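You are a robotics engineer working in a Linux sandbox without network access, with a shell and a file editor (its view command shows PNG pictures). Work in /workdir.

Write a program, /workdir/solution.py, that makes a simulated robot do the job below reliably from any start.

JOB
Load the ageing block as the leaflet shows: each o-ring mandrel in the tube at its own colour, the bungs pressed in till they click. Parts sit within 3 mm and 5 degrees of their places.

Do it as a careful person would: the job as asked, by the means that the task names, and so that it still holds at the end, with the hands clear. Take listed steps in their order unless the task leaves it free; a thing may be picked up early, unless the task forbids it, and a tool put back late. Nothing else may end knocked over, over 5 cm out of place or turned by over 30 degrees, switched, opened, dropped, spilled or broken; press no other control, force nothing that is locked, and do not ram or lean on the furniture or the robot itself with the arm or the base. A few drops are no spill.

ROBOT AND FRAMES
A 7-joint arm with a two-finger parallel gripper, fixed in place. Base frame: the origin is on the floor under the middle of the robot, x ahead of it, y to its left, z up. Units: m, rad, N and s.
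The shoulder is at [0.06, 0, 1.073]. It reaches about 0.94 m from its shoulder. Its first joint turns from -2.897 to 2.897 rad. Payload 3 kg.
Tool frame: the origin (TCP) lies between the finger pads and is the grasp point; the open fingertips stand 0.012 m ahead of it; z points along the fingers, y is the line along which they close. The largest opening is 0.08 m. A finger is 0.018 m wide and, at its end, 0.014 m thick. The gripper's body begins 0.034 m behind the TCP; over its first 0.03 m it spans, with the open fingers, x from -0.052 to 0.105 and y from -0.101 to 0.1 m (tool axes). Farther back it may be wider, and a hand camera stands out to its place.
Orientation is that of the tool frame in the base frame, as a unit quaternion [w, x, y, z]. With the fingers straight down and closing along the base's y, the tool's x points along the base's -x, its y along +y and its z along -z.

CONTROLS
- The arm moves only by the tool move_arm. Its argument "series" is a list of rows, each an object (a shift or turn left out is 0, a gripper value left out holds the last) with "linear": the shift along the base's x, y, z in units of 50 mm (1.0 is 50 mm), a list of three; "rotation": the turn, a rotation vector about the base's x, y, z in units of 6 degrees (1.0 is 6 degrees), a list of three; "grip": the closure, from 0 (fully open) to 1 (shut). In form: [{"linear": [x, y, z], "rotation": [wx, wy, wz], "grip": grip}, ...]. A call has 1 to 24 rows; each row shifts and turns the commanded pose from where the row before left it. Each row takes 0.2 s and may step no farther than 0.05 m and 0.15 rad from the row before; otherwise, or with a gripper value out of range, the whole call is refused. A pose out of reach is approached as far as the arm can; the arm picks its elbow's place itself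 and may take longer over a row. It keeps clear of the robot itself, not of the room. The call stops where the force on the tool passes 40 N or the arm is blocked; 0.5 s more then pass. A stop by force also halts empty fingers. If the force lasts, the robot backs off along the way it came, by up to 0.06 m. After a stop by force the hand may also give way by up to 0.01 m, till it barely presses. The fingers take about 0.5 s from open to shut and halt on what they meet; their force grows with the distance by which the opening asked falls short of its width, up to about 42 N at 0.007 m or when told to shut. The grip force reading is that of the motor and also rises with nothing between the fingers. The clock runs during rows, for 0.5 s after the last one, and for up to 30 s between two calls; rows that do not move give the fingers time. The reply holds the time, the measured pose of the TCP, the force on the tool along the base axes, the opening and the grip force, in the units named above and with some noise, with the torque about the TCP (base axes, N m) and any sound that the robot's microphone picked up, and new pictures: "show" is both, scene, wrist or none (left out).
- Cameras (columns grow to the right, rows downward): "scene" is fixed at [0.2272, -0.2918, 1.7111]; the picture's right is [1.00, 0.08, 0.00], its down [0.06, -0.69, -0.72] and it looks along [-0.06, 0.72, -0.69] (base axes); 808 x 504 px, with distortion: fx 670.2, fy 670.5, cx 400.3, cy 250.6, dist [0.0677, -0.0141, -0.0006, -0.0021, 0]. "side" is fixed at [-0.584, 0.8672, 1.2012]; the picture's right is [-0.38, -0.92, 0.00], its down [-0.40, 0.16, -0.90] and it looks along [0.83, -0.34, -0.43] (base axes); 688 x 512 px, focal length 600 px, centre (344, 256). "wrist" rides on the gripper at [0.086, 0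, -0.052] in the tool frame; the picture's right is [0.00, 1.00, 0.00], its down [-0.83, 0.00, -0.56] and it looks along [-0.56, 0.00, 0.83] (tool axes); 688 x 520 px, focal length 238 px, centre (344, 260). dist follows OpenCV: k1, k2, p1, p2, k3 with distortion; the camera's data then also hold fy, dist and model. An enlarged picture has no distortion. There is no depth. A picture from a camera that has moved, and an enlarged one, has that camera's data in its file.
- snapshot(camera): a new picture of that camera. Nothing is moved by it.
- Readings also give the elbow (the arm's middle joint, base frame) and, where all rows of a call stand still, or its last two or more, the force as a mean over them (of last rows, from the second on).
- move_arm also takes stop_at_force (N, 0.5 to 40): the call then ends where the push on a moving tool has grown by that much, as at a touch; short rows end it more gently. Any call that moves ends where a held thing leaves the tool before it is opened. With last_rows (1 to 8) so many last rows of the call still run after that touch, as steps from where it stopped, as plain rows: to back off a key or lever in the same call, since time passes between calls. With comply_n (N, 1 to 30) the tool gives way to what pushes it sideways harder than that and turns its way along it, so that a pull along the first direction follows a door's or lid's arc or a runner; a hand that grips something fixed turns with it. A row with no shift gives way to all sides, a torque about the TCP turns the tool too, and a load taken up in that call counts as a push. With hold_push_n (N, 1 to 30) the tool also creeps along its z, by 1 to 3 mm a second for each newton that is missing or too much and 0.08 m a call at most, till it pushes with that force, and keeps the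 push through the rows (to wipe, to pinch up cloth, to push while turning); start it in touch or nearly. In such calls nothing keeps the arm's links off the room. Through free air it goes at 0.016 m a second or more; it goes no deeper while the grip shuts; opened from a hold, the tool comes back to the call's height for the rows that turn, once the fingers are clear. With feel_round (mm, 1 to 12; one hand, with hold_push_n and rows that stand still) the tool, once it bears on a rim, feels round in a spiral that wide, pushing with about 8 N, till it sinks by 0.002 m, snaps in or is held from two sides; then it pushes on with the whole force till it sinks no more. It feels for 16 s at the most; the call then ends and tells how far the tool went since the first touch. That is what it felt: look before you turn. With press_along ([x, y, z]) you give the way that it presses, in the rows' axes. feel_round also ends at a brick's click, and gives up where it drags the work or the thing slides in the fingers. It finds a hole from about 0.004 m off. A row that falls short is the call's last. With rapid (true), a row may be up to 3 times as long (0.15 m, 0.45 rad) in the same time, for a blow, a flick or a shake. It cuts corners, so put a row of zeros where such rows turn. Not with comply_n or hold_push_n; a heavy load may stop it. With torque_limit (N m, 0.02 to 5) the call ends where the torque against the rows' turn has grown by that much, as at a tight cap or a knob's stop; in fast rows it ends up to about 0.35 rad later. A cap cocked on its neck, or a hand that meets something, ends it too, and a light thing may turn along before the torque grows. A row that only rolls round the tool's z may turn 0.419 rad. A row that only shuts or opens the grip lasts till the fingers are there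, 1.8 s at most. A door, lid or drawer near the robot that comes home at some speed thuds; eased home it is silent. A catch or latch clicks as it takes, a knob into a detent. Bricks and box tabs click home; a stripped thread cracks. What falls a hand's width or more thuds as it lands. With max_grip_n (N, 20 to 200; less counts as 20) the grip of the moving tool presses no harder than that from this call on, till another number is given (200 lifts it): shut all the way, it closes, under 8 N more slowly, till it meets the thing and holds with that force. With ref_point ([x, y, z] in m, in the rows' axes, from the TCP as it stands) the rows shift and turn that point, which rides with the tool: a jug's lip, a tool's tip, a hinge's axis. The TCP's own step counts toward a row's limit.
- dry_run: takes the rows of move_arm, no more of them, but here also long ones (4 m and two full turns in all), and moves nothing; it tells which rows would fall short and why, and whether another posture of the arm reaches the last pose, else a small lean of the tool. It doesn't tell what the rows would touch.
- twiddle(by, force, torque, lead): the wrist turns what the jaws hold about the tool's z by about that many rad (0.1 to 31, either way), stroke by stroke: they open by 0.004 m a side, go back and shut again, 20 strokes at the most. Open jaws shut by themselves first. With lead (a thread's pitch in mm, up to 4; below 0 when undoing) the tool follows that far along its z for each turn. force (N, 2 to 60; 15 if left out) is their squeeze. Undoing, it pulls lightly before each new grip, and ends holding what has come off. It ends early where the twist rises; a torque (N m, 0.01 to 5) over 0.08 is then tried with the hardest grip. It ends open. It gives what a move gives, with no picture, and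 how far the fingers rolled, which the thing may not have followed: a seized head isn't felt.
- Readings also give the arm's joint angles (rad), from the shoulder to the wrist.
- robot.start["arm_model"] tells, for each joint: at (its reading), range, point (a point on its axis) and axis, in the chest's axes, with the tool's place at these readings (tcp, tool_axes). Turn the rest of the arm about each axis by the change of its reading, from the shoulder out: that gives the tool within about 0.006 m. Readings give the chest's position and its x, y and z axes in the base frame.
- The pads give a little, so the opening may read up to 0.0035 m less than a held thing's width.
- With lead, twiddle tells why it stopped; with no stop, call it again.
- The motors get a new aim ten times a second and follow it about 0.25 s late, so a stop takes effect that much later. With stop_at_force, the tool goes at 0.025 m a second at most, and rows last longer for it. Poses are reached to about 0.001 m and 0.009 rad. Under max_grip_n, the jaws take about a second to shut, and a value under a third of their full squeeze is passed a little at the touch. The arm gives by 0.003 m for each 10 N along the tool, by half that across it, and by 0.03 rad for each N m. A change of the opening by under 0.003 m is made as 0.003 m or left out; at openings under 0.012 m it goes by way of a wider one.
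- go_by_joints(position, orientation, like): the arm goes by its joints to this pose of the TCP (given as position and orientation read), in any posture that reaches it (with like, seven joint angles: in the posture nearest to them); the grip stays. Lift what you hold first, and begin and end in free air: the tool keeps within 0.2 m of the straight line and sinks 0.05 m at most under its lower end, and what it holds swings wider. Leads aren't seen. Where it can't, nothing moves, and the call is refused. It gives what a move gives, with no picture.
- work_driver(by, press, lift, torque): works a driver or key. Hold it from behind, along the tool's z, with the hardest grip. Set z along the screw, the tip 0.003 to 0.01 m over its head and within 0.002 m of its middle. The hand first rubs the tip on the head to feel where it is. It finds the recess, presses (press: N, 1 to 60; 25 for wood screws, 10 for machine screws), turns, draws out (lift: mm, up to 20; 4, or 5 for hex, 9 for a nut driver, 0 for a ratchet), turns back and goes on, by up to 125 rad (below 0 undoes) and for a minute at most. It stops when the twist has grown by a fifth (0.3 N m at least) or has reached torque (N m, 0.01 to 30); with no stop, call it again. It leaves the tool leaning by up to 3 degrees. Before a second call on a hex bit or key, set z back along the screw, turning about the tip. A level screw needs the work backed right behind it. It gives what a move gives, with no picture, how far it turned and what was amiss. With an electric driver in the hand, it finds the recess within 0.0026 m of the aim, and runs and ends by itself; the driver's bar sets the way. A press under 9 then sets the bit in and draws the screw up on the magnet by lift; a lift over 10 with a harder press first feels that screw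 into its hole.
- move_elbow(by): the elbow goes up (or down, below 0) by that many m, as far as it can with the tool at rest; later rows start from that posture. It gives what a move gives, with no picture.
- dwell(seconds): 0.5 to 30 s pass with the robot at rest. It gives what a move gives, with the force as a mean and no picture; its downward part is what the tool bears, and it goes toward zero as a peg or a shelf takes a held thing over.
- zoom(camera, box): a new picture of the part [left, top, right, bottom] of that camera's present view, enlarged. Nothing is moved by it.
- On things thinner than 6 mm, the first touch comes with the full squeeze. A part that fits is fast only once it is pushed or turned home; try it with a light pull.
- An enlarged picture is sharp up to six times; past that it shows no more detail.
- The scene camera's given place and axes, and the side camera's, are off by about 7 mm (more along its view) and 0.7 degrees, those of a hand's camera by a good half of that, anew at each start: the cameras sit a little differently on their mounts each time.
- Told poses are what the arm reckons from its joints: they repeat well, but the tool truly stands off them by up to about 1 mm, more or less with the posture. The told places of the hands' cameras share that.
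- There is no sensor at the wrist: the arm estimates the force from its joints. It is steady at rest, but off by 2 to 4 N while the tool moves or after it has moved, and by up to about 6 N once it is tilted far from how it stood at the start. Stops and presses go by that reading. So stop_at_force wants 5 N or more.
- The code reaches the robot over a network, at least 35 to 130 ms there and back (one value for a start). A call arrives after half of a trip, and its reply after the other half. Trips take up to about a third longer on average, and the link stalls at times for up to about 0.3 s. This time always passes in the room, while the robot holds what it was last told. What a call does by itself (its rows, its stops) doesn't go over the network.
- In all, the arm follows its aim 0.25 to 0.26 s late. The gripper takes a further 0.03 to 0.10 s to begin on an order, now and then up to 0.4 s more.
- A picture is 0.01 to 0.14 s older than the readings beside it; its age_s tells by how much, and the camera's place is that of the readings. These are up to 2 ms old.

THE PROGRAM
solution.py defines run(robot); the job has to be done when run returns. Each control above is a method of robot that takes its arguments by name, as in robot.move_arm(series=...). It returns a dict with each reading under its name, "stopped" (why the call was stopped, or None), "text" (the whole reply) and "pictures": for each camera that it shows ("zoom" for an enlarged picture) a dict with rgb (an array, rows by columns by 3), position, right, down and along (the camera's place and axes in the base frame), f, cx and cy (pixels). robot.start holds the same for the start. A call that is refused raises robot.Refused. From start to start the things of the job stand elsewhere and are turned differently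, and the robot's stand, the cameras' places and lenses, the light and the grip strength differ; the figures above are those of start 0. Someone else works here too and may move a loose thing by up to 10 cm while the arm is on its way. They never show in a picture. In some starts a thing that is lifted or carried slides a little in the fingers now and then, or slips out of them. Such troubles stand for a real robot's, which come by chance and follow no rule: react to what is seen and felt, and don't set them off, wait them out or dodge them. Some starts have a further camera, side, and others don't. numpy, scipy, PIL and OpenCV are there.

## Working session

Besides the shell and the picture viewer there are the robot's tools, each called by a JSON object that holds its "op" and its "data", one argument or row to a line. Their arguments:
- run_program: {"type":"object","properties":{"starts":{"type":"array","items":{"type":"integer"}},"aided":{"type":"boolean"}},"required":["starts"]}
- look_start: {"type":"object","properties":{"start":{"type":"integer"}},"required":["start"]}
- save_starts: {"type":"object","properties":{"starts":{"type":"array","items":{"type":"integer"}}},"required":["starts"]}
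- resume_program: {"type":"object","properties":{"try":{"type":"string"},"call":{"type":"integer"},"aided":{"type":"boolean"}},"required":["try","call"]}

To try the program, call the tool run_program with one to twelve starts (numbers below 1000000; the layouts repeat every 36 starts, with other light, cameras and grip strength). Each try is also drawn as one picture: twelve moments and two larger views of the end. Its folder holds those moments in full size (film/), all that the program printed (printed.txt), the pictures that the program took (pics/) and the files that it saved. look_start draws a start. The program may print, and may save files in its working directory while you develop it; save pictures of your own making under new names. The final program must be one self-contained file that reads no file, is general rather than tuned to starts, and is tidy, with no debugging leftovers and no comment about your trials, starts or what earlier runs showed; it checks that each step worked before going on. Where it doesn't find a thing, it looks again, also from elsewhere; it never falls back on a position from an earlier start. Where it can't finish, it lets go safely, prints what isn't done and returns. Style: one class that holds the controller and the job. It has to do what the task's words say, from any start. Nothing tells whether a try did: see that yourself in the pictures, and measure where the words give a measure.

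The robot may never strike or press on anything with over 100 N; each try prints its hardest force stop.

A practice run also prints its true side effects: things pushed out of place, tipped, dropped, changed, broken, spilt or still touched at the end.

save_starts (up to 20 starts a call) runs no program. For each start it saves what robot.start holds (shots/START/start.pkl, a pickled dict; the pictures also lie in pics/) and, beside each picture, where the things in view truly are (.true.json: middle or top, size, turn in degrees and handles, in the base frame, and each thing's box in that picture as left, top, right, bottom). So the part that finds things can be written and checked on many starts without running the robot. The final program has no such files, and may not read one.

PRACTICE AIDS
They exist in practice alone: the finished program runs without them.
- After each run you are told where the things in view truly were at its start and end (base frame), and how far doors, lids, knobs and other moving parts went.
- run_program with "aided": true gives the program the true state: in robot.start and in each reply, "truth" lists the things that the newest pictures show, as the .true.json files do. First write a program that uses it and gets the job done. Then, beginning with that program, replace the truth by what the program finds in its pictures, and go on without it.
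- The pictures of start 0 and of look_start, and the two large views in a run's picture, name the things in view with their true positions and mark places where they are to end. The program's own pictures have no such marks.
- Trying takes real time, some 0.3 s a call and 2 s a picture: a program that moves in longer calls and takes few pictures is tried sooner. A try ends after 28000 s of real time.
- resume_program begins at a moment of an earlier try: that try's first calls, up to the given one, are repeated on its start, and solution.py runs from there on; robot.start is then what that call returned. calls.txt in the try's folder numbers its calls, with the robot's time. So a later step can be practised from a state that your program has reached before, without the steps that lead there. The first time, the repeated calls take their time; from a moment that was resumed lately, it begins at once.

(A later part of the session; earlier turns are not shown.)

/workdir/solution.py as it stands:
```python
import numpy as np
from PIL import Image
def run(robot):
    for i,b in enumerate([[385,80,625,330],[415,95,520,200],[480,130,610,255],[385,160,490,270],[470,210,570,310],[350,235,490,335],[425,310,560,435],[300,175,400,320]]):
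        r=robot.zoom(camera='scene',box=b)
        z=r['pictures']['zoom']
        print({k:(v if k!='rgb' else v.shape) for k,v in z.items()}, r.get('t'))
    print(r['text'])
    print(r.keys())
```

View /workdir/runs/003_start0/film.png

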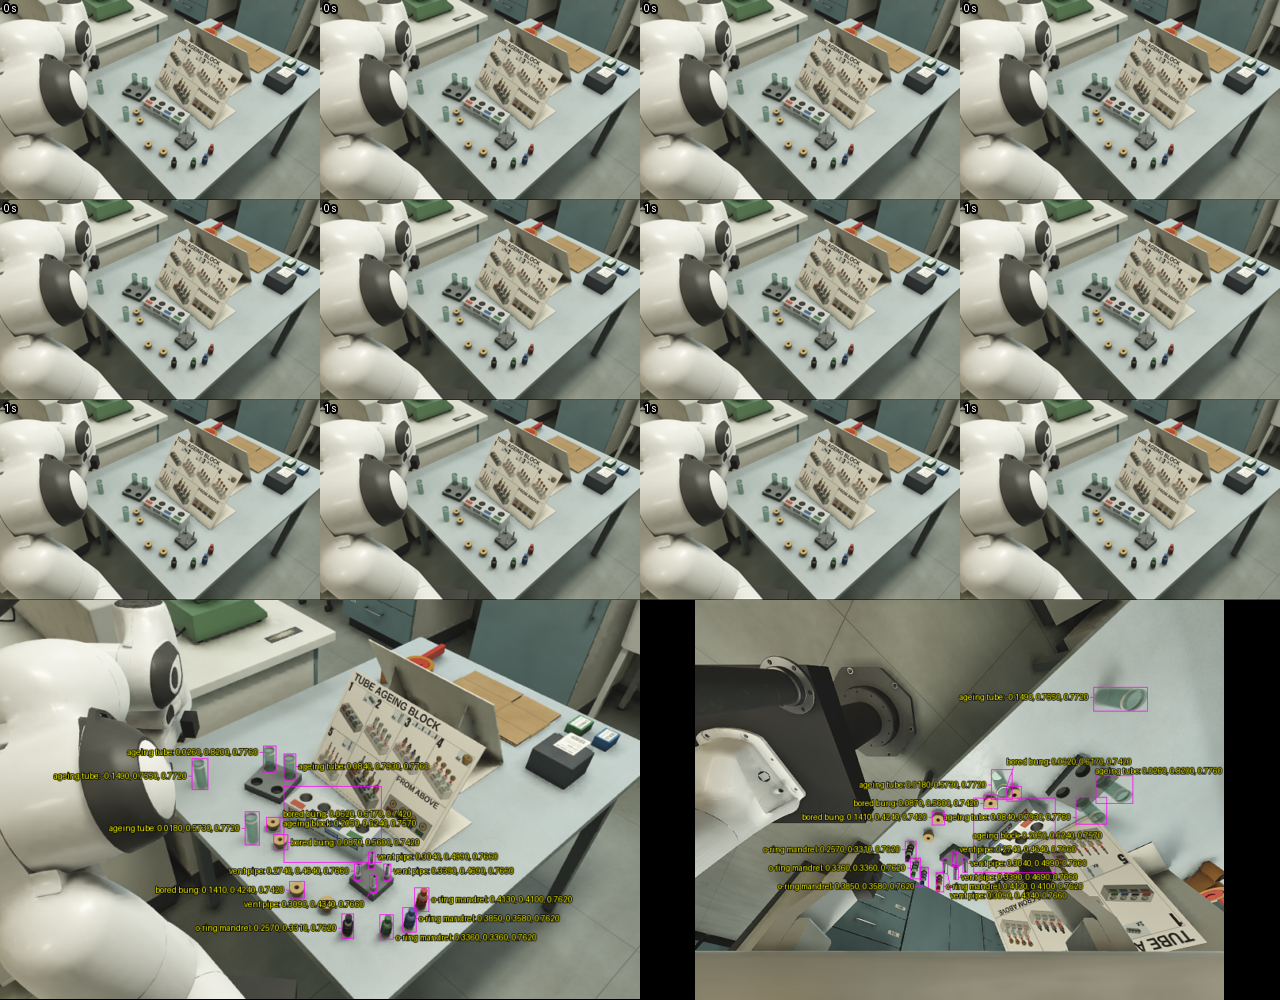

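View /workdir/pics/m0.png

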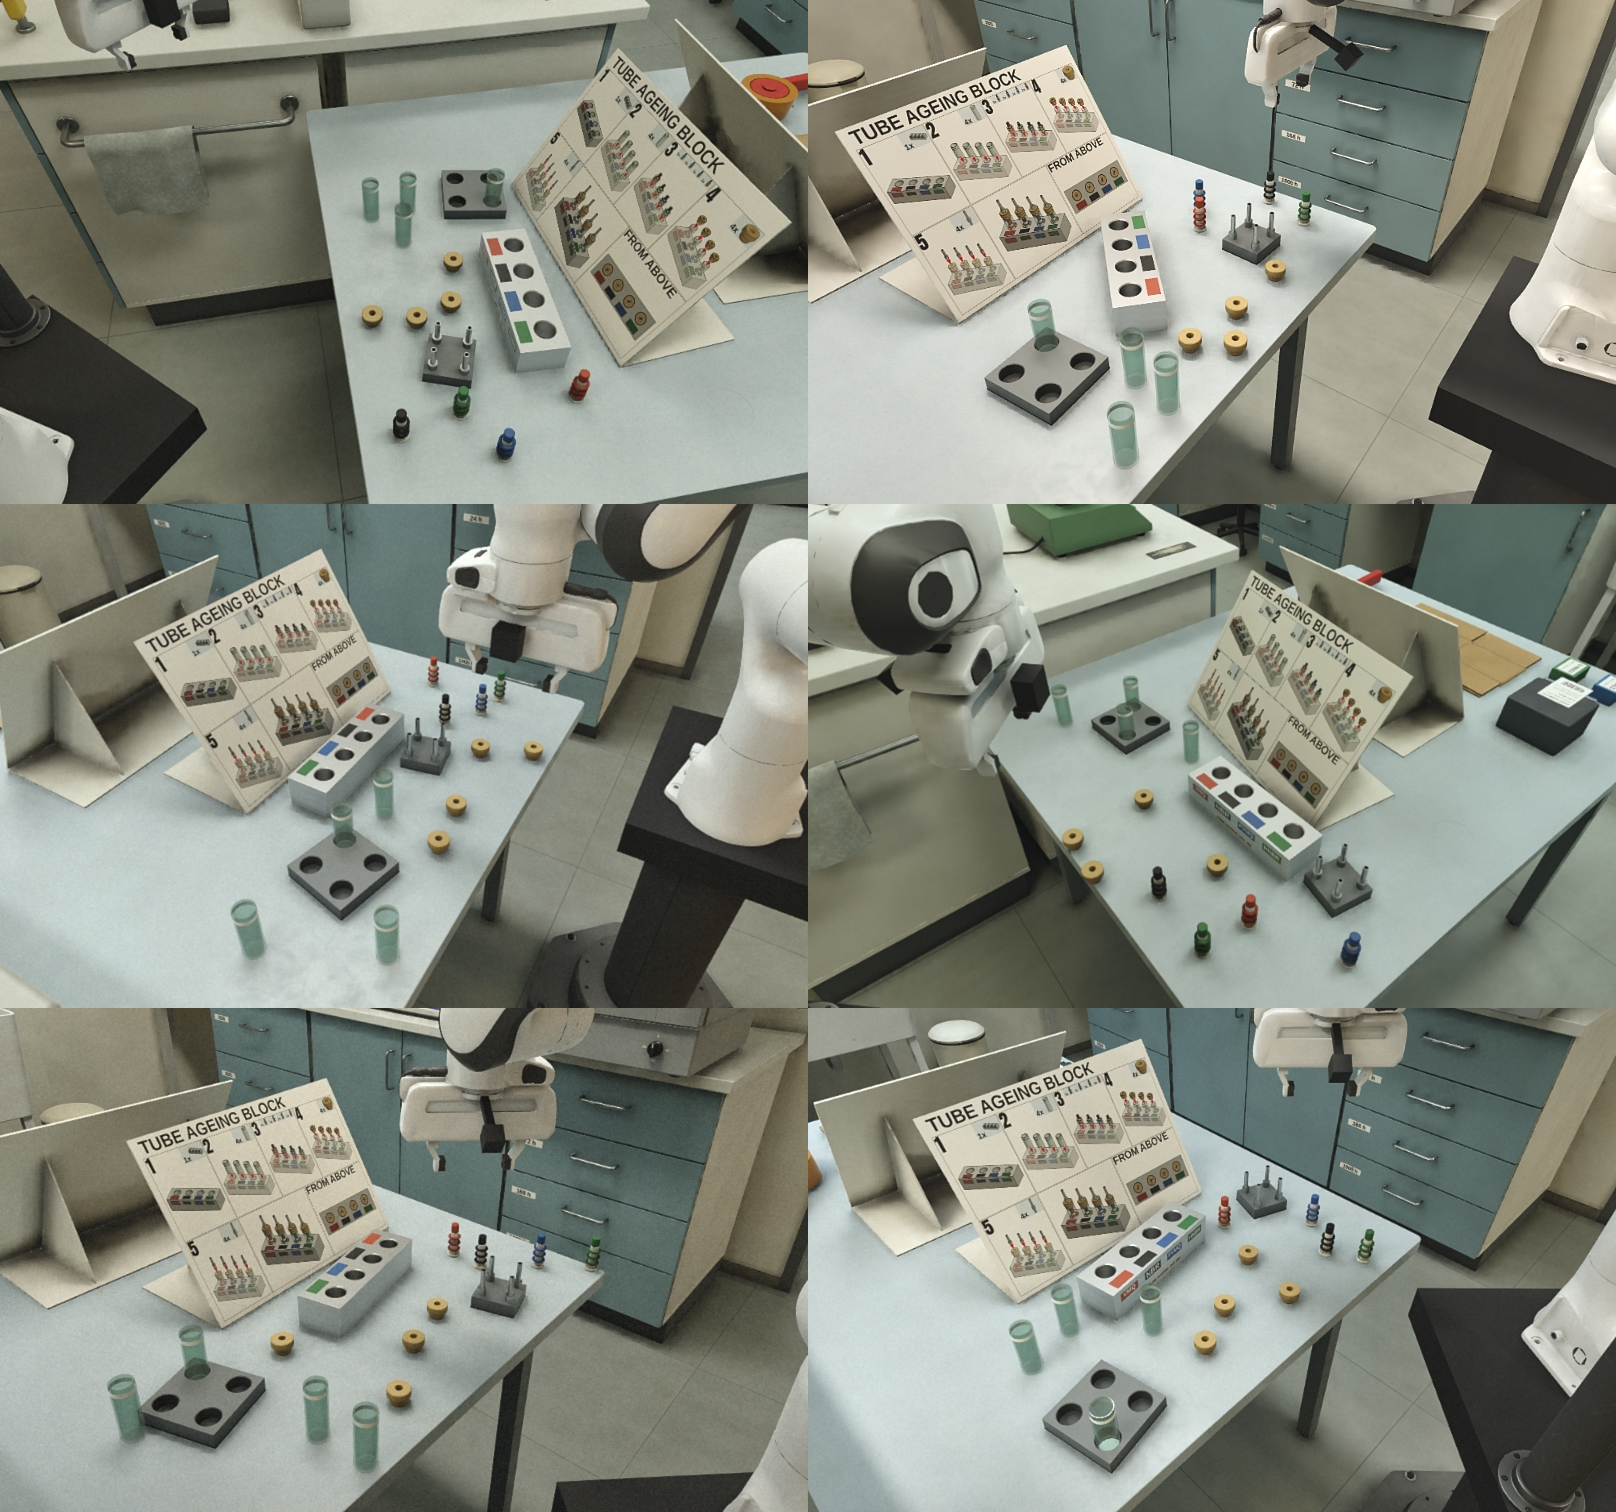

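View /workdir/pics/m1.png

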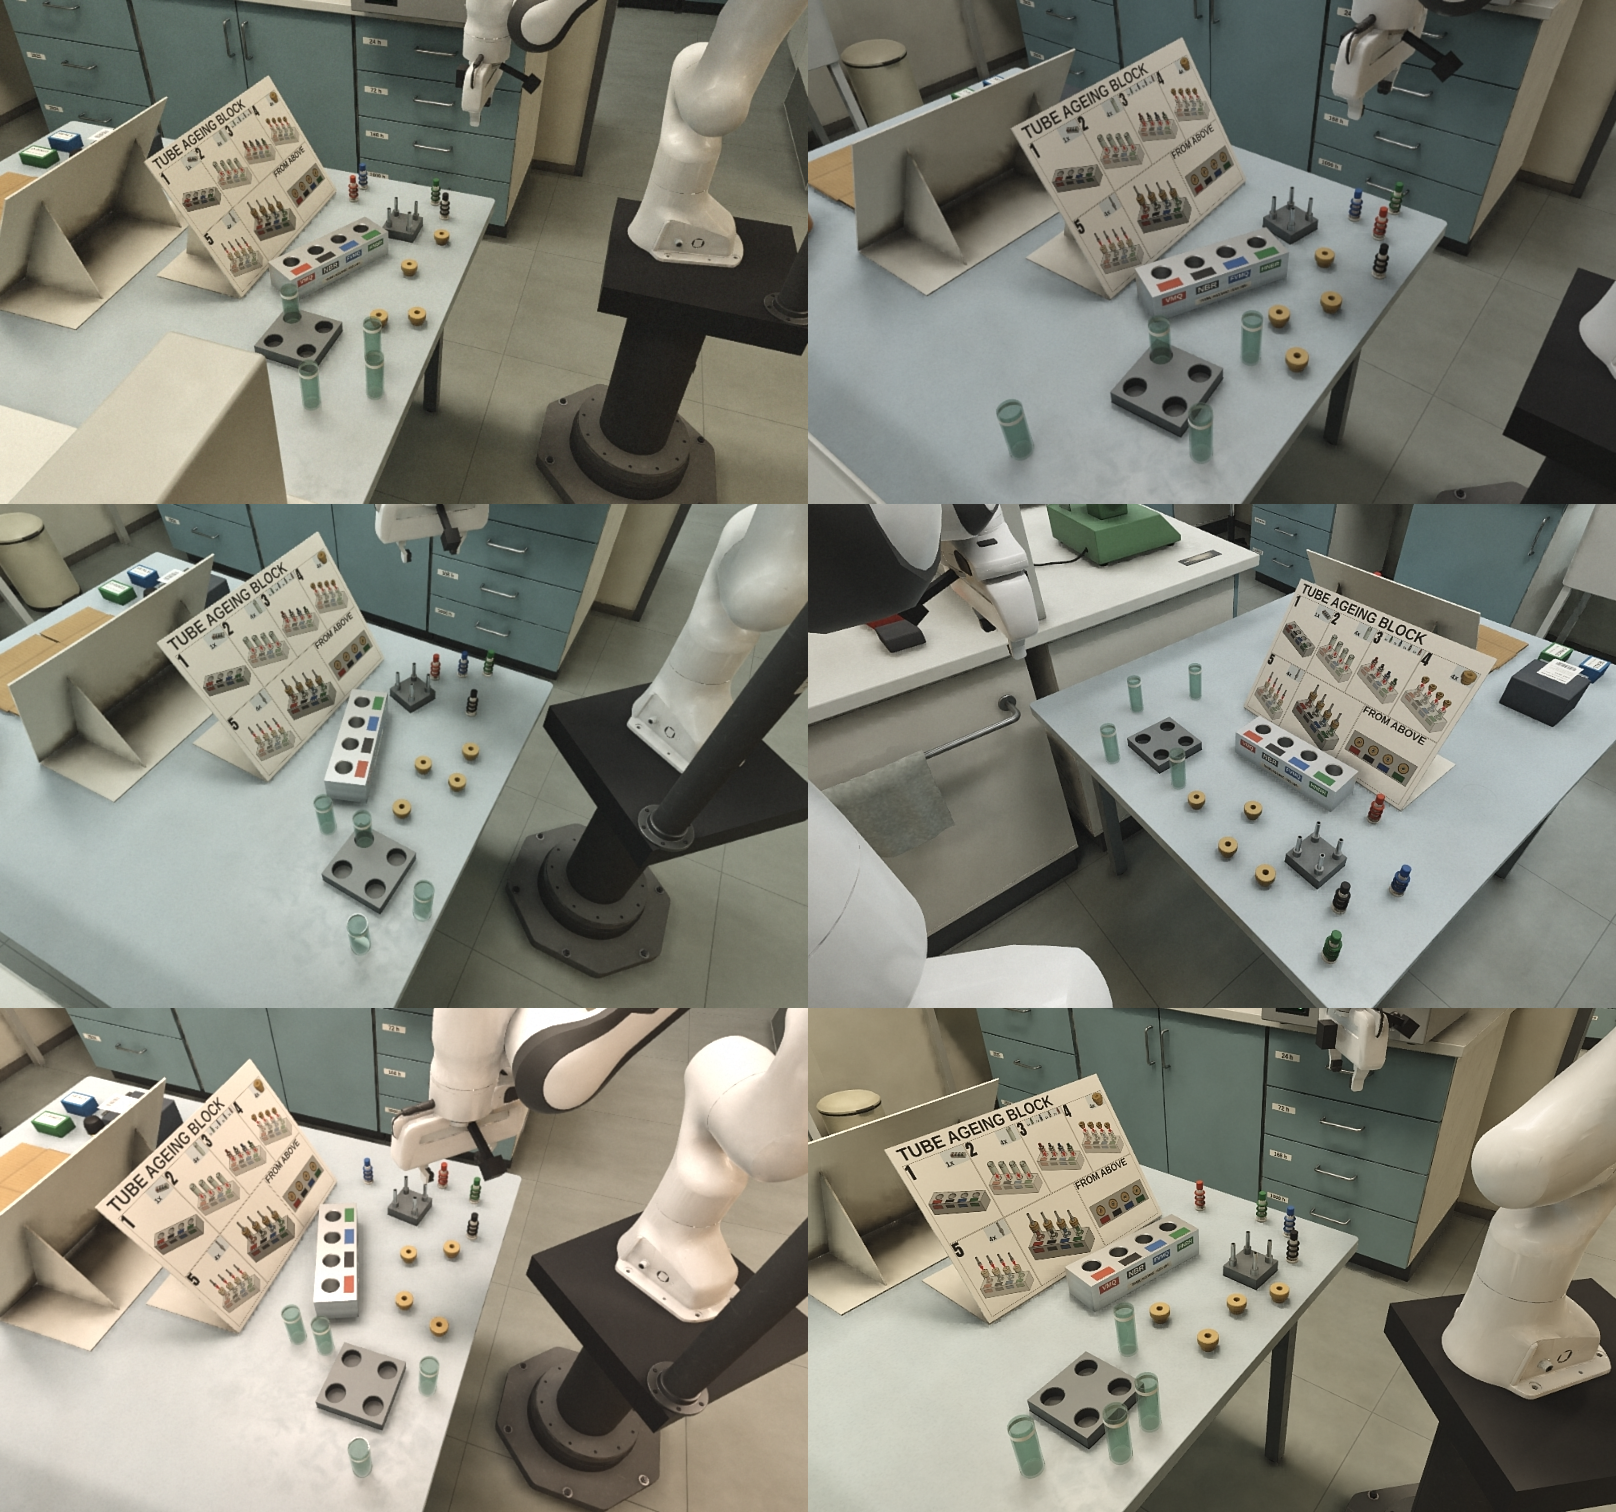

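```bash
cd /workdir; python3 -c "
from PIL import Image
for s in (0,1):
  W=Image.new('RGB',(808*2,507*2))
  for i in range(4):
    W.paste(Image.open(f'runs/003_start0/pics/00{1+s*4+i}_zoom.png'),((i%2)*808,(i//2)*507))
  W.save(f'pics/z{s}.png')
"
```

```text
(no output)
```

View /workdir/pics/z0.png

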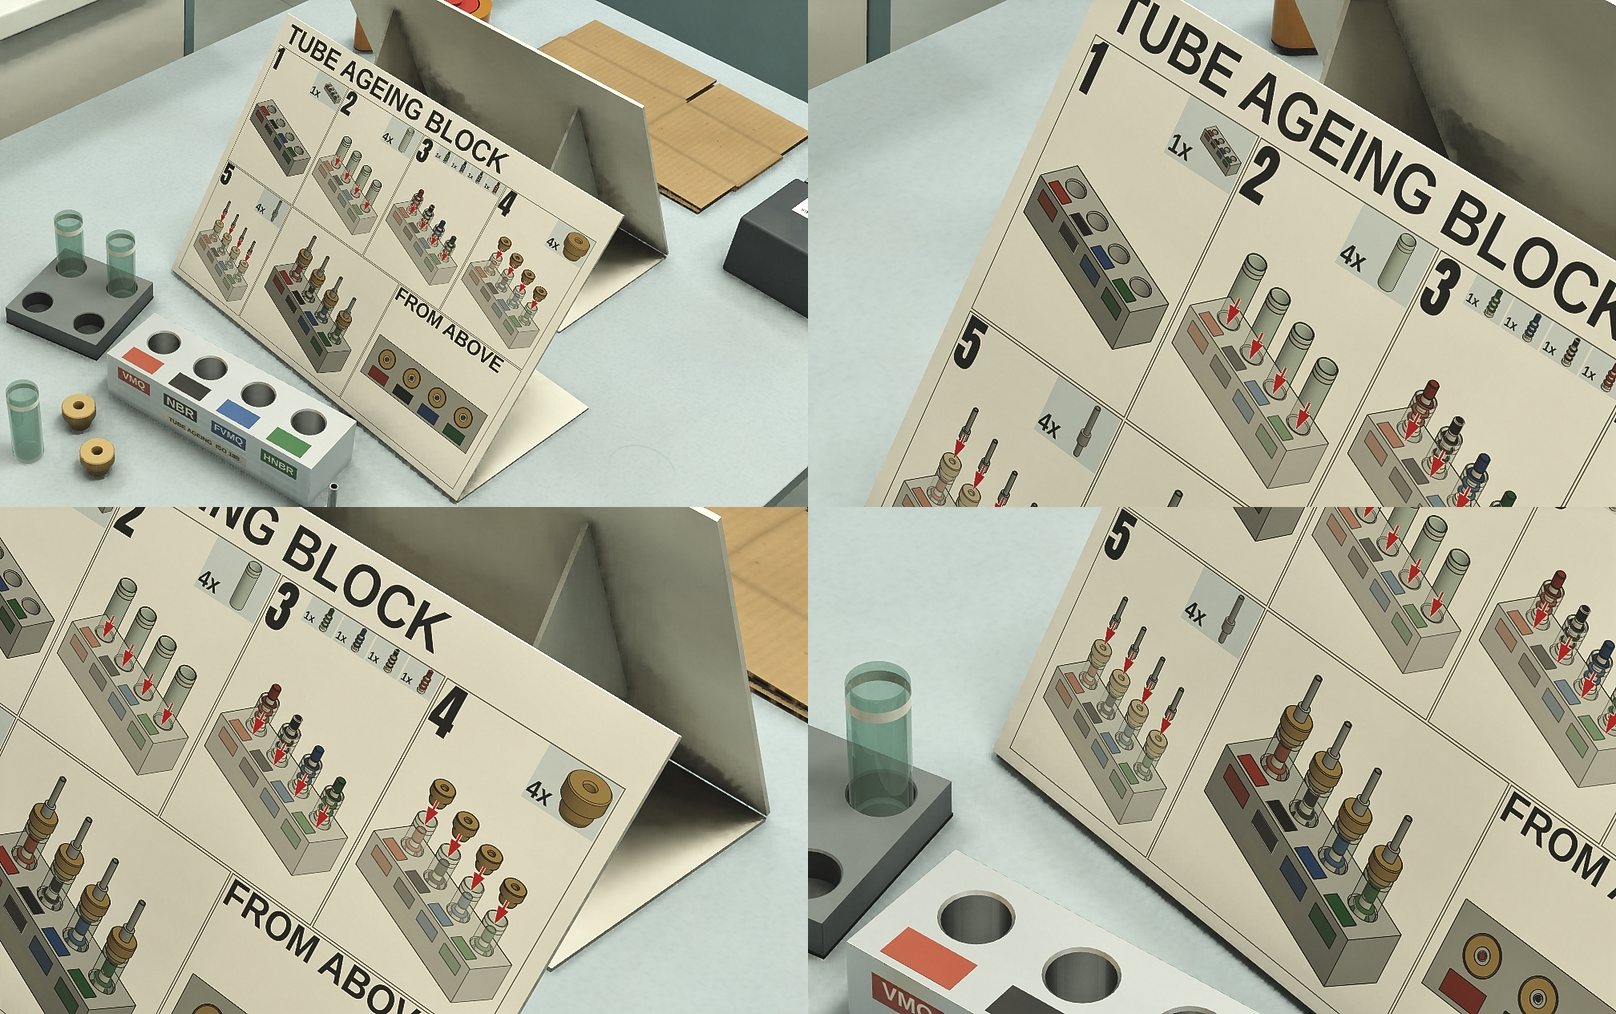

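View /workdir/pics/z1.png

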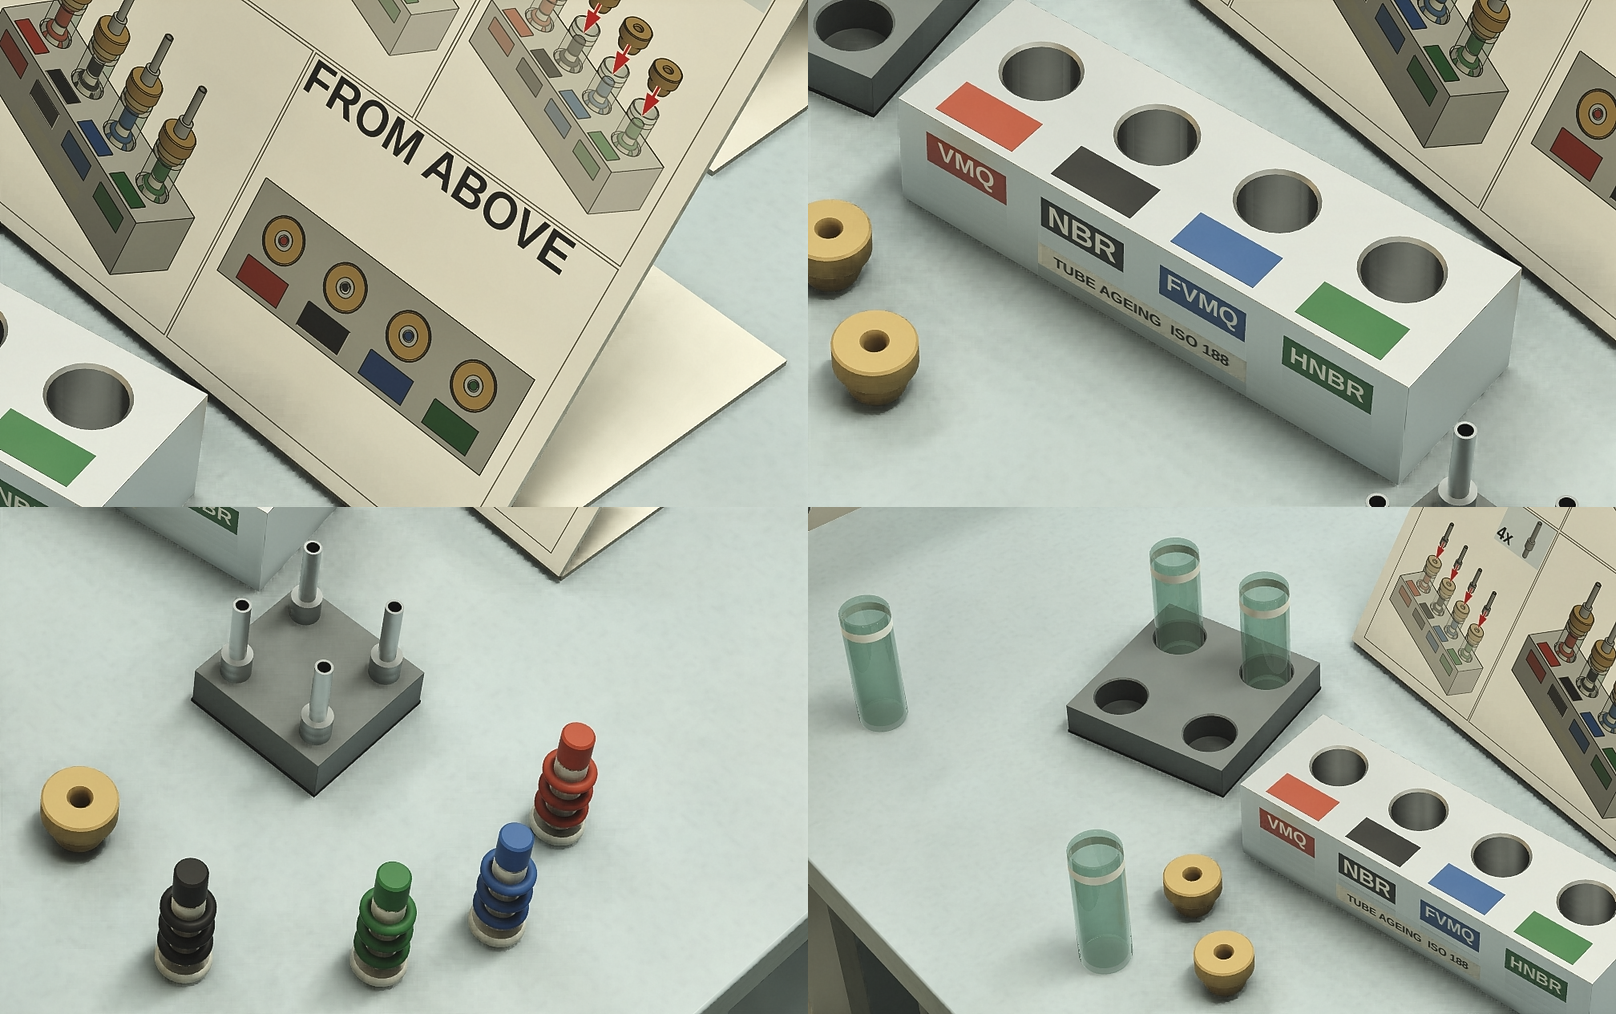

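```bash
cd /workdir; cat > lay.py <<'E'
import json,glob,numpy as np
def truth(i):
    out=[]
    for f in glob.glob(f'shots/{i}/pics/*.true.json'):
        for t in json.load(open(f))['things']:
            if not any(t['name']==o['name'] and np.allclose(t['centre'],o['centre'],atol=.002) for o in out): out.append(t)
    return out
if __name__=='__main__':
  for i in range(20):
    T=truth(i)
    b=[t for t in T if 'block' in t['name']][0]
    names={}
    for t in T: names.setdefault(t['name'],[]).append(t)
    print(i,b['centre'],b['yaw'],b['size'],{k[:10]:(len(v),round(min(np.hypot(t['centre'][0]-.06,t['centre'][1]) for t in v),2),round(max(np.hypot(t['centre'][0]-.06,t['centre'][1]) for t in v),2)) for k,v in names.items()})
  S=set()
  for i in range(20):
    for t in truth(i): S.add((t['name'],tuple(t['size']),tuple(t['foot_top_z']),t['tilt']))
  for s in sorted(S): print(s)
E
python3 lay.py
```

```text
0 [0.205, 0.624, 0.757] -33.0 [0.24, 0.075, 0.055] {'ageing blo': (1, np.float64(0.64), np.float64(0.64)), 'ageing tub': (4, np.float64(0.57), np.float64(0.82)), 'o-ring man': (4, np.float64(0.39), np.float64(0.54)), 'vent pipe': (4, np.float64(0.5), np.float64(0.56)), 'bored bung': (3, np.float64(0.43), np.float64(0.62))}
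1 [0.256, 0.603, 0.757] -40.0 [0.24, 0.075, 0.055] {'ageing blo': (1, np.float64(0.63), np.float64(0.63)), 'ageing tub': (4, np.float64(0.6), np.float64(0.78)), 'o-ring man': (4, np.float64(0.4), np.float64(0.62)), 'vent pipe': (4, np.float64(0.45), np.float64(0.51)), 'bored bung': (3, np.float64(0.47), np.float64(0.53))}
2 [0.452, 0.632, 0.757] -48.0 [0.24, 0.075, 0.055] {'ageing blo': (1, np.float64(0.74), np.float64(0.74)), 'ageing tub': (4, np.float64(0.67), np.float64(0.84)), 'o-ring man': (4, np.float64(0.5), np.float64(0.75)), 'vent pipe': (4, np.float64(0.56), np.float64(0.63)), 'bored bung': (3, np.float64(0.58), np.float64(0.7))}
3 [0.635, 0.273, 0.757] -42.0 [0.24, 0.075, 0.055] {'ageing blo': (1, np.float64(0.64), np.float64(0.64)), 'ageing tub': (4, np.float64(0.57), np.float64(0.73)), 'o-ring man': (4, np.float64(0.44), np.float64(0.61)), 'vent pipe': (4, np.float64(0.45), np.float64(0.51)), 'bored bung': (3, np.float64(0.46), np.float64(0.53))}
4 [0.249, -0.575, 0.757] 0.0 [0.24, 0.075, 0.055] {'ageing blo': (1, np.float64(0.61), np.float64(0.61)), 'ageing tub': (4, np.float64(0.53), np.float64(0.73)), 'o-ring man': (4, np.float64(0.45), np.float64(0.59)), 'vent pipe': (4, np.float64(0.46), np.float64(0.51)), 'bored bung': (3, np.float64(0.31), np.float64(0.46))}
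5 [0.338, 0.579, 0.757] -43.0 [0.24, 0.075, 0.055] {'ageing blo': (1, np.float64(0.64), np.float64(0.64)), 'ageing tub': (4, np.float64(0.75), np.float64(0.85)), 'o-ring man': (4, np.float64(0.41), np.float64(0.55)), 'vent pipe': (4, np.float64(0.6), np.float64(0.65)), 'bored bung': (3, np.float64(0.44), np.float64(0.61))}
6 [0.581, 0.424, 0.757] 148.0 [0.24, 0.075, 0.055] {'ageing blo': (1, np.float64(0.67), np.float64(0.67)), 'ageing tub': (4, np.float64(0.46), np.float64(0.75)), 'o-ring man': (4, np.float64(0.57), np.float64(0.68)), 'vent pipe': (4, np.float64(0.49), np.float64(0.55)), 'bored bung': (3, np.float64(0.46), np.float64(0.66))}
7 [0.22, 0.656, 0.757] -35.0 [0.24, 0.075, 0.055] {'ageing blo': (1, np.float64(0.68), np.float64(0.68)), 'ageing tub': (4, np.float64(0.64), np.float64(0.8)), 'o-ring man': (4, np.float64(0.34), np.float64(0.59)), 'vent pipe': (4, np.float64(0.54), np.float64(0.6)), 'bored bung': (3, np.float64(0.52), np.float64(0.56))}
8 [0.687, 0.324, 0.757] -119.0 [0.24, 0.075, 0.055] {'ageing blo': (1, np.float64(0.71), np.float64(0.71)), 'ageing tub': (4, np.float64(0.7), np.float64(0.84)), 'o-ring man': (4, np.float64(0.47), np.float64(0.69)), 'vent pipe': (4, np.float64(0.53), np.float64(0.58)), 'bored bung': (3, np.float64(0.55), np.float64(0.66))}
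9 [0.632, 0.249, 0.757] -118.0 [0.24, 0.075, 0.055] {'ageing blo': (1, np.float64(0.62), np.float64(0.62)), 'ageing tub': (4, np.float64(0.56), np.float64(0.87)), 'o-ring man': (4, np.float64(0.37), np.float64(0.47)), 'vent pipe': (4, np.float64(0.52), np.float64(0.58)), 'bored bung': (3, np.float64(0.46), np.float64(0.51))}
10 [0.166, 0.63, 0.757] -25.0 [0.24, 0.075, 0.055] {'ageing blo': (1, np.float64(0.64), np.float64(0.64)), 'ageing tub': (4, np.float64(0.66), np.float64(0.77)), 'o-ring man': (4, np.float64(0.38), np.float64(0.49)), 'vent pipe': (4, np.float64(0.5), np.float64(0.56)), 'bored bung': (3, np.float64(0.48), np.float64(0.6))}
11 [0.731, 0.227, 0.757] -85.0 [0.24, 0.075, 0.055] {'ageing blo': (1, np.float64(0.71), np.float64(0.71)), 'ageing tub': (4, np.float64(0.59), np.float64(0.88)), 'o-ring man': (4, np.float64(0.43), np.float64(0.69)), 'vent pipe': (4, np.float64(0.51), np.float64(0.56)), 'bored bung': (3, np.float64(0.47), np.float64(0.56))}
12 [0.31, 0.566, 0.757] -22.0 [0.24, 0.075, 0.055] {'ageing blo': (1, np.float64(0.62), np.float64(0.62)), 'ageing tub': (4, np.float64(0.53), np.float64(0.7)), 'o-ring man': (4, np.float64(0.36), np.float64(0.61)), 'vent pipe': (4, np.float64(0.47), np.float64(0.52)), 'bored bung': (3, np.float64(0.46), np.float64(0.5))}
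13 [0.566, -0.311, 0.757] -146.0 [0.24, 0.075, 0.055] {'ageing blo': (1, np.float64(0.59), np.float64(0.59)), 'ageing tub': (4, np.float64(0.52), np.float64(0.67)), 'o-ring man': (4, np.float64(0.37), np.float64(0.62)), 'vent pipe': (4, np.float64(0.38), np.float64(0.43)), 'bored bung': (3, np.float64(0.39), np.float64(0.51))}
14 [0.283, 0.643, 0.757] -43.0 [0.24, 0.075, 0.055] {'ageing blo': (1, np.float64(0.68), np.float64(0.68)), 'ageing tub': (4, np.float64(0.63), np.float64(0.85)), 'o-ring man': (4, np.float64(0.39), np.float64(0.56)), 'vent pipe': (4, np.float64(0.45), np.float64(0.5)), 'bored bung': (3, np.float64(0.44), np.float64(0.59))}
15 [0.626, 0.322, 0.757] -107.0 [0.24, 0.075, 0.055] {'ageing blo': (1, np.float64(0.65), np.float64(0.65)), 'ageing tub': (4, np.float64(0.63), np.float64(0.79)), 'o-ring man': (4, np.float64(0.39), np.float64(0.62)), 'vent pipe': (4, np.float64(0.44), np.float64(0.51)), 'bored bung': (3, np.float64(0.48), np.float64(0.55))}
16 [0.631, 0.307, 0.757] -82.0 [0.24, 0.075, 0.055] {'ageing blo': (1, np.float64(0.65), np.float64(0.65)), 'ageing tub': (4, np.float64(0.65), np.float64(0.82)), 'o-ring man': (4, np.float64(0.38), np.float64(0.54)), 'vent pipe': (4, np.float64(0.53), np.float64(0.58)), 'bored bung': (3, np.float64(0.5), np.float64(0.6))}
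17 [0.592, -0.168, 0.757] -133.0 [0.24, 0.075, 0.055] {'ageing blo': (1, np.float64(0.56), np.float64(0.56)), 'ageing tub': (4, np.float64(0.56), np.float64(0.76)), 'o-ring man': (4, np.float64(0.27), np.float64(0.48)), 'vent pipe': (4, np.float64(0.37), np.float64(0.42)), 'bored bung': (3, np.float64(0.47), np.float64(0.66))}
18 [0.759, 0.205, 0.757] -96.0 [0.24, 0.075, 0.055] {'ageing blo': (1, np.float64(0.73), np.float64(0.73)), 'ageing tub': (4, np.float64(0.6), np.float64(0.88)), 'o-ring man': (4, np.float64(0.48), np.float64(0.7)), 'vent pipe': (4, np.float64(0.5), np.float64(0.56)), 'bored bung': (3, np.float64(0.52), np.float64(0.67))}
19 [0.643, 0.391, 0.757] -94.0 [0.24, 0.075, 0.055] {'ageing blo': (1, np.float64(0.7), np.float64(0.7)), 'ageing tub': (4, np.float64(0.59), np.float64(0.82)), 'o-ring man': (4, np.float64(0.35), np.float64(0.62)), 'vent pipe': (4, np.float64(0.43), np.float64(0.49)), 'bored bung': (3, np.float64(0.53), np.float64(0.63))}
('ageing block', (0.24, 0.075, 0.055), (0.73, 0.785), 0)
('ageing tube', (0.03, 0.03, 0.085), (0.73, 0.815), 0)
('ageing tube', (0.03, 0.03, 0.085), (0.734, 0.819), 0)
('bored bung', (0.033, 0.033, 0.024), (0.73, 0.754), 0)
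('o-ring mandrel', (0.024, 0.024, 0.064), (0.73, 0.794), 0)
('vent pipe', (0.014, 0.014, 0.062), (0.735, 0.797), 0)
```

```bash
cd /workdir; mkdir -p dev; cat > dev/base.py <<'E'
import numpy as np, cv2, pickle, time
from scipy.spatial.transform import Rotation as Rot
def toolR(yaw, lean=0.0):
    x=np.array([np.cos(yaw),np.sin(yaw),0]); z=np.array([0,0,-1.0]); y=np.cross(z,x)
    return np.column_stack([x,y,z])@Rot.from_rotvec([0,-lean,0]).as_matrix()
class Arm:
    def __init__(s,robot):
        s.r=robot; s.take(robot.start); s.log=[]
    def take(s,r):
        s.last=r
        s.p=np.array(r['position']); w,x,y,z=r['orientation']; s.R=Rot.from_quat([x,y,z,w]).as_matrix()
        return r
    def rows(s,p,R,step=0.04,turn=0.12,grip=None):
        d=np.asarray(p)-s.p; w=Rot.from_matrix(R@s.R.T).as_rotvec()
        n=max(1,int(np.ceil(max(np.linalg.norm(d)/step,np.linalg.norm(w)/turn))))
        row={'linear':(d/n/0.05).tolist(),'rotation':(np.degrees(w)/n/6).tolist()}
        if grip is not None: row['grip']=grip
        return [dict(row) for _ in range(n)]
    def go(s,p,R=None,step=0.04,grip=None,**k):
        R=s.R if R is None else R
        rows=s.rows(p,R,step,grip=grip)
        while rows:
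            r=s.take(s.r.move_arm(series=rows[:24],**k)); rows=rows[24:]
            if r['stopped']: break
        print('go',np.round(p,4),'err mm',np.round((s.p-p)*1e3,1),'rot',np.round(Rot.from_matrix(R@s.R.T).as_rotvec(),4),'F',r['force'],'w',r['grip_width'],'t',r['t'],r['stopped'])
        return r
    def grip(s,g,**k):
        r=s.take(s.r.move_arm(series=[{'grip':g}],**k)); print('grip',r['grip_width'],r['finger_force'],r['force'],r['t']); return r
    def snap(s,tag,cam='wrist'):
        r=s.r.snapshot(camera=cam); s.log.append((tag,s.p,s.R,r['pictures'][cam])); return r['pictures'][cam]
    def zoom(s,tag,cam,pic,P,rad):
        d=np.asarray(P)-pic['position']; z=d@pic['along']
        u=pic['cx']+pic['f']*(d@pic['right'])/z; v=pic['cy']+pic['f']*(d@pic['down'])/z; h=pic['f']*rad/z
        H,W=pic['rgb'].shape[:2]
        box=[max(0,u-h),max(0,v-h),min(W,u+h),min(H,v+h)]
        r=s.r.zoom(camera=cam,box=[int(round(b)) for b in box]); s.log.append((tag,s.p,s.R,r['pictures']['zoom'])); return r['pictures']['zoom']
    def save(s):
        pickle.dump(s.log,open('log.pkl','wb'))
E
cat dev/base.py > solution.py; cat >> solution.py <<'E'
def run(robot):
    a=Arm(robot)
    sc=robot.start['pictures']['scene']; sd=robot.start['pictures']['side']
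    D=np.radians
    a.go([-0.05,0.55,1.05],toolR(D(235)))
    print(a.last['text'])
    a.go([0.2,0.5,1.0],toolR(D(235)))
    a.snap('over')
    a.zoom('hand','side',sd,a.p+[0,0,0.07],0.15)
    a.zoom('hand','scene',sc,a.p+[0,0,0.07],0.15)
    a.go([0.2,0.5,0.92],toolR(D(250)))
    a.zoom('hand','side',sd,a.p+[0,0,0.05],0.13)
    a.go([0.2,0.5,0.92],toolR(D(335)))
    a.zoom('hand','side',sd,a.p+[0,0,0.05],0.13)
    a.go([0.205,0.624,0.9],toolR(D(237)))
    w=a.snap('block')
    a.zoom('block','wrist',w,[0.205,0.624,0.785],0.06)
    a.go([0.018,0.573,0.86],toolR(D(237)))
    w=a.snap('tube')
    a.zoom('tube','wrist',w,[0.018,0.573,0.775],0.04)
    a.zoom('bung','wrist',w,[0.087, 0.56, 0.742],0.03)
    a.go([0.304,0.499,0.86],toolR(D(237)))
    w=a.snap('pipe')
    a.zoom('pipe','wrist',w,[0.304,0.47,0.775],0.05)
    a.go([0.336,0.336,0.84],toolR(D(237)))
    w=a.snap('mand')
    a.zoom('mand','wrist',w,[0.336,0.336,0.765],0.035)
    r=robot.dry_run(series=a.rows([0.026,0.82,0.81],toolR(D(270)),step=1,turn=2))
    print(r)
    a.save()
E
```

```text
(no output)
```

{"op": "run_program", "data": {
  "starts": [0],
  "aided": true
}}

```text
start 0: the program ran to its end; ended at 20 s after 23 calls; force stops 0; side effects: none; picture: runs/004_start0/film.png
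truly, at the start (base frame, m): ageing block middle [0.205, 0.624, 0.757], turned -33.0 degrees; ageing tube middle [-0.149, 0.755, 0.772], turned 0.0 degrees; ageing tube middle [0.018, 0.573, 0.772], turned -115.0 degrees; ageing tube middle [0.026, 0.82, 0.776], turned 64.0 degrees; ageing tube middle [0.084, 0.793, 0.776], turned 64.0 degrees; o-ring mandrel middle [0.413, 0.41, 0.762], turned 16.0 degrees; o-ring mandrel middle [0.257, 0.331, 0.762], turned 50.0 degrees; o-ring mandrel middle [0.385, 0.358, 0.762], turned -17.0 degrees; o-ring mandrel middle [0.336, 0.336, 0.762], turned 86.0 degrees; vent pipe middle [0.274, 0.464, 0.766], turned 49.0 degrees; vent pipe middle [0.309, 0.434, 0.766], turned 49.0 degrees; vent pipe middle [0.304, 0.499, 0.766], turned 49.0 degrees; vent pipe middle [0.339, 0.469, 0.766], turned 49.0 degrees; bored bung middle [0.087, 0.56, 0.742], turned 27.0 degrees; bored bung middle [0.141, 0.424, 0.742], turned 150.0 degrees; bored bung middle [0.062, 0.617, 0.742], turned -122.0 degrees
truly, at the end (base frame, m): ageing block middle [0.205, 0.624, 0.757], turned -33.0 degrees; ageing tube middle [-0.149, 0.755, 0.772], turned 0.0 degrees; ageing tube middle [0.018, 0.573, 0.772], turned -115.0 degrees; ageing tube middle [0.026, 0.82, 0.776], turned 64.0 degrees; ageing tube middle [0.084, 0.793, 0.776], turned 64.0 degrees; o-ring mandrel middle [0.413, 0.41, 0.762], turned 16.0 degrees; o-ring mandrel middle [0.257, 0.331, 0.762], turned 50.0 degrees; o-ring mandrel middle [0.385, 0.358, 0.762], turned -17.0 degrees; o-ring mandrel middle [0.336, 0.336, 0.762], turned 86.0 degrees; vent pipe middle [0.274, 0.464, 0.766], turned 49.0 degrees; vent pipe middle [0.309, 0.434, 0.766], turned 49.0 degrees; vent pipe middle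 [0.304, 0.499, 0.766], turned 49.0 degrees; vent pipe middle [0.339, 0.469, 0.766], turned 49.0 degrees; bored bung middle [0.087, 0.56, 0.742], turned 27.0 degrees; bored bung middle [0.141, 0.424, 0.742], turned 150.0 degrees; bored bung middle [0.062, 0.617, 0.742], turned -122.0 degrees
: 'row 1 (row 1: the arm is stretched; short by 0.019 m and 0.017 rad; no clear posture reaches the last pose from here; it does with the tool turned by [0.524, 0.0, 0.0] rad about the base axes)', 'truth': [{'name': 'ageing block', 'centre': [0.205, 0.624, 0.757], 'size': [0.24, 0.075, 0.055], 'yaw': -33.0, 'tilt': 0, 'foot_top_z': [0.73, 0.785]}, {'name': 'ageing tube', 'centre': [-0.149, 0.755, 0.772], 'size': [0.03, 0.03, 0.085], 'yaw': 0.0, 'tilt': 0, 'foot_top_z': [0.73, 0.815]}, {'name': 'ageing tube', 'centre': [0.018, 0.573, 0.772], 'size': [0.03, 0.03, 0.085], 'yaw': -115.0, 'tilt': 0, 'foot_top_z': [0.73, 0.815]}, {'name': 'ageing tube', 'centre': [0.026, 0.82, 0.776], 'size': [0.03, 0.03, 0.085], 'yaw': 64.0, 'tilt': 0, 'foot_top_z': [0.734, 0.819]}, {'name': 'ageing tube', 'centre': [0.084, 0.793, 0.776], 'size': [0.03, 0.03, 0.085], 'yaw': 64.0, 'tilt': 0, 'foot_top_z': [0.734, 0.819]}, {'name': 'o-ring mandrel', 'centre': [0.413, 0.41, 0.762], 'size': [0.024, 0.024, 0.064], 'yaw': 16.0, 'tilt': 0, 'foot_top_z': [0.73, 0.794]}, {'name': 'o-ring mandrel', 'centre': [0.257, 0.331, 0.762], 'size': [0.024, 0.024, 0.064], 'yaw': 50.0, 'tilt': 0, 'foot_top_z': [0.73, 0.794]}, {'name': 'o-ring mandrel', 'centre': [0.385, 0.358, 0.762], 'size': [0.024, 0.024, 0.064], 'yaw': -17.0, 'tilt': 0, 'foot_top_z': [0.73, 0.794]}, {'name': 'o-ring mandrel', 'centre': [0.336, 0.336, 0.762], 'size': [0.024, 0.024, 0.064], 'yaw': 86.0, 'tilt': 0, 'foot_top_z': [0.73, 0.794]}, {'name': 'vent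 pipe', 'centre': [0.274, 0.464, 0.766], 'size': [0.014, 0.014, 0.062], 'yaw': 49.0, 'tilt': 0, 'foot_top_z': [0.735, 0.797]}, {'name': 'vent pipe', 'centre': [0.309, 0.434, 0.766], 'size': [0.014, 0.014, 0.062], 'yaw': 49.0, 'tilt': 0, 'foot_top_z': [0.735, 0.797]}, {'name': 'vent pipe', 'centre': [0.304, 0.499, 0.766], 'size': [0.014, 0.014, 0.062], 'yaw': 49.0, 'tilt': 0, 'foot_top_z': [0.735, 0.797]}, {'name': 'vent pipe', 'centre': [0.339, 0.469, 0.766], 'size': [0.014, 0.014, 0.062], 'yaw': 49.0, 'tilt': 0, 'foot_top_z': [0.735, 0.797]}, {'name': 'bored bung', 'centre': [0.087, 0.56, 0.742], 'size': [0.033, 0.033, 0.024], 'yaw': 27.0, 'tilt': 0, 'foot_top_z': [0.73, 0.754]}, {'name': 'bored bung', 'centre': [0.141, 0.424, 0.742], 'size': [0.033, 0.033, 0.024], 'yaw': 150.0, 'tilt': 0, 'foot_top_z': [0.73, 0.754]}, {'name': 'bored bung', 'centre': [0.062, 0.617, 0.742], 'size': [0.033, 0.033, 0.024], 'yaw': -122.0, 'tilt': 0, 'foot_top_z': [0.73, 0.754]}], 'pictures': {}}
```

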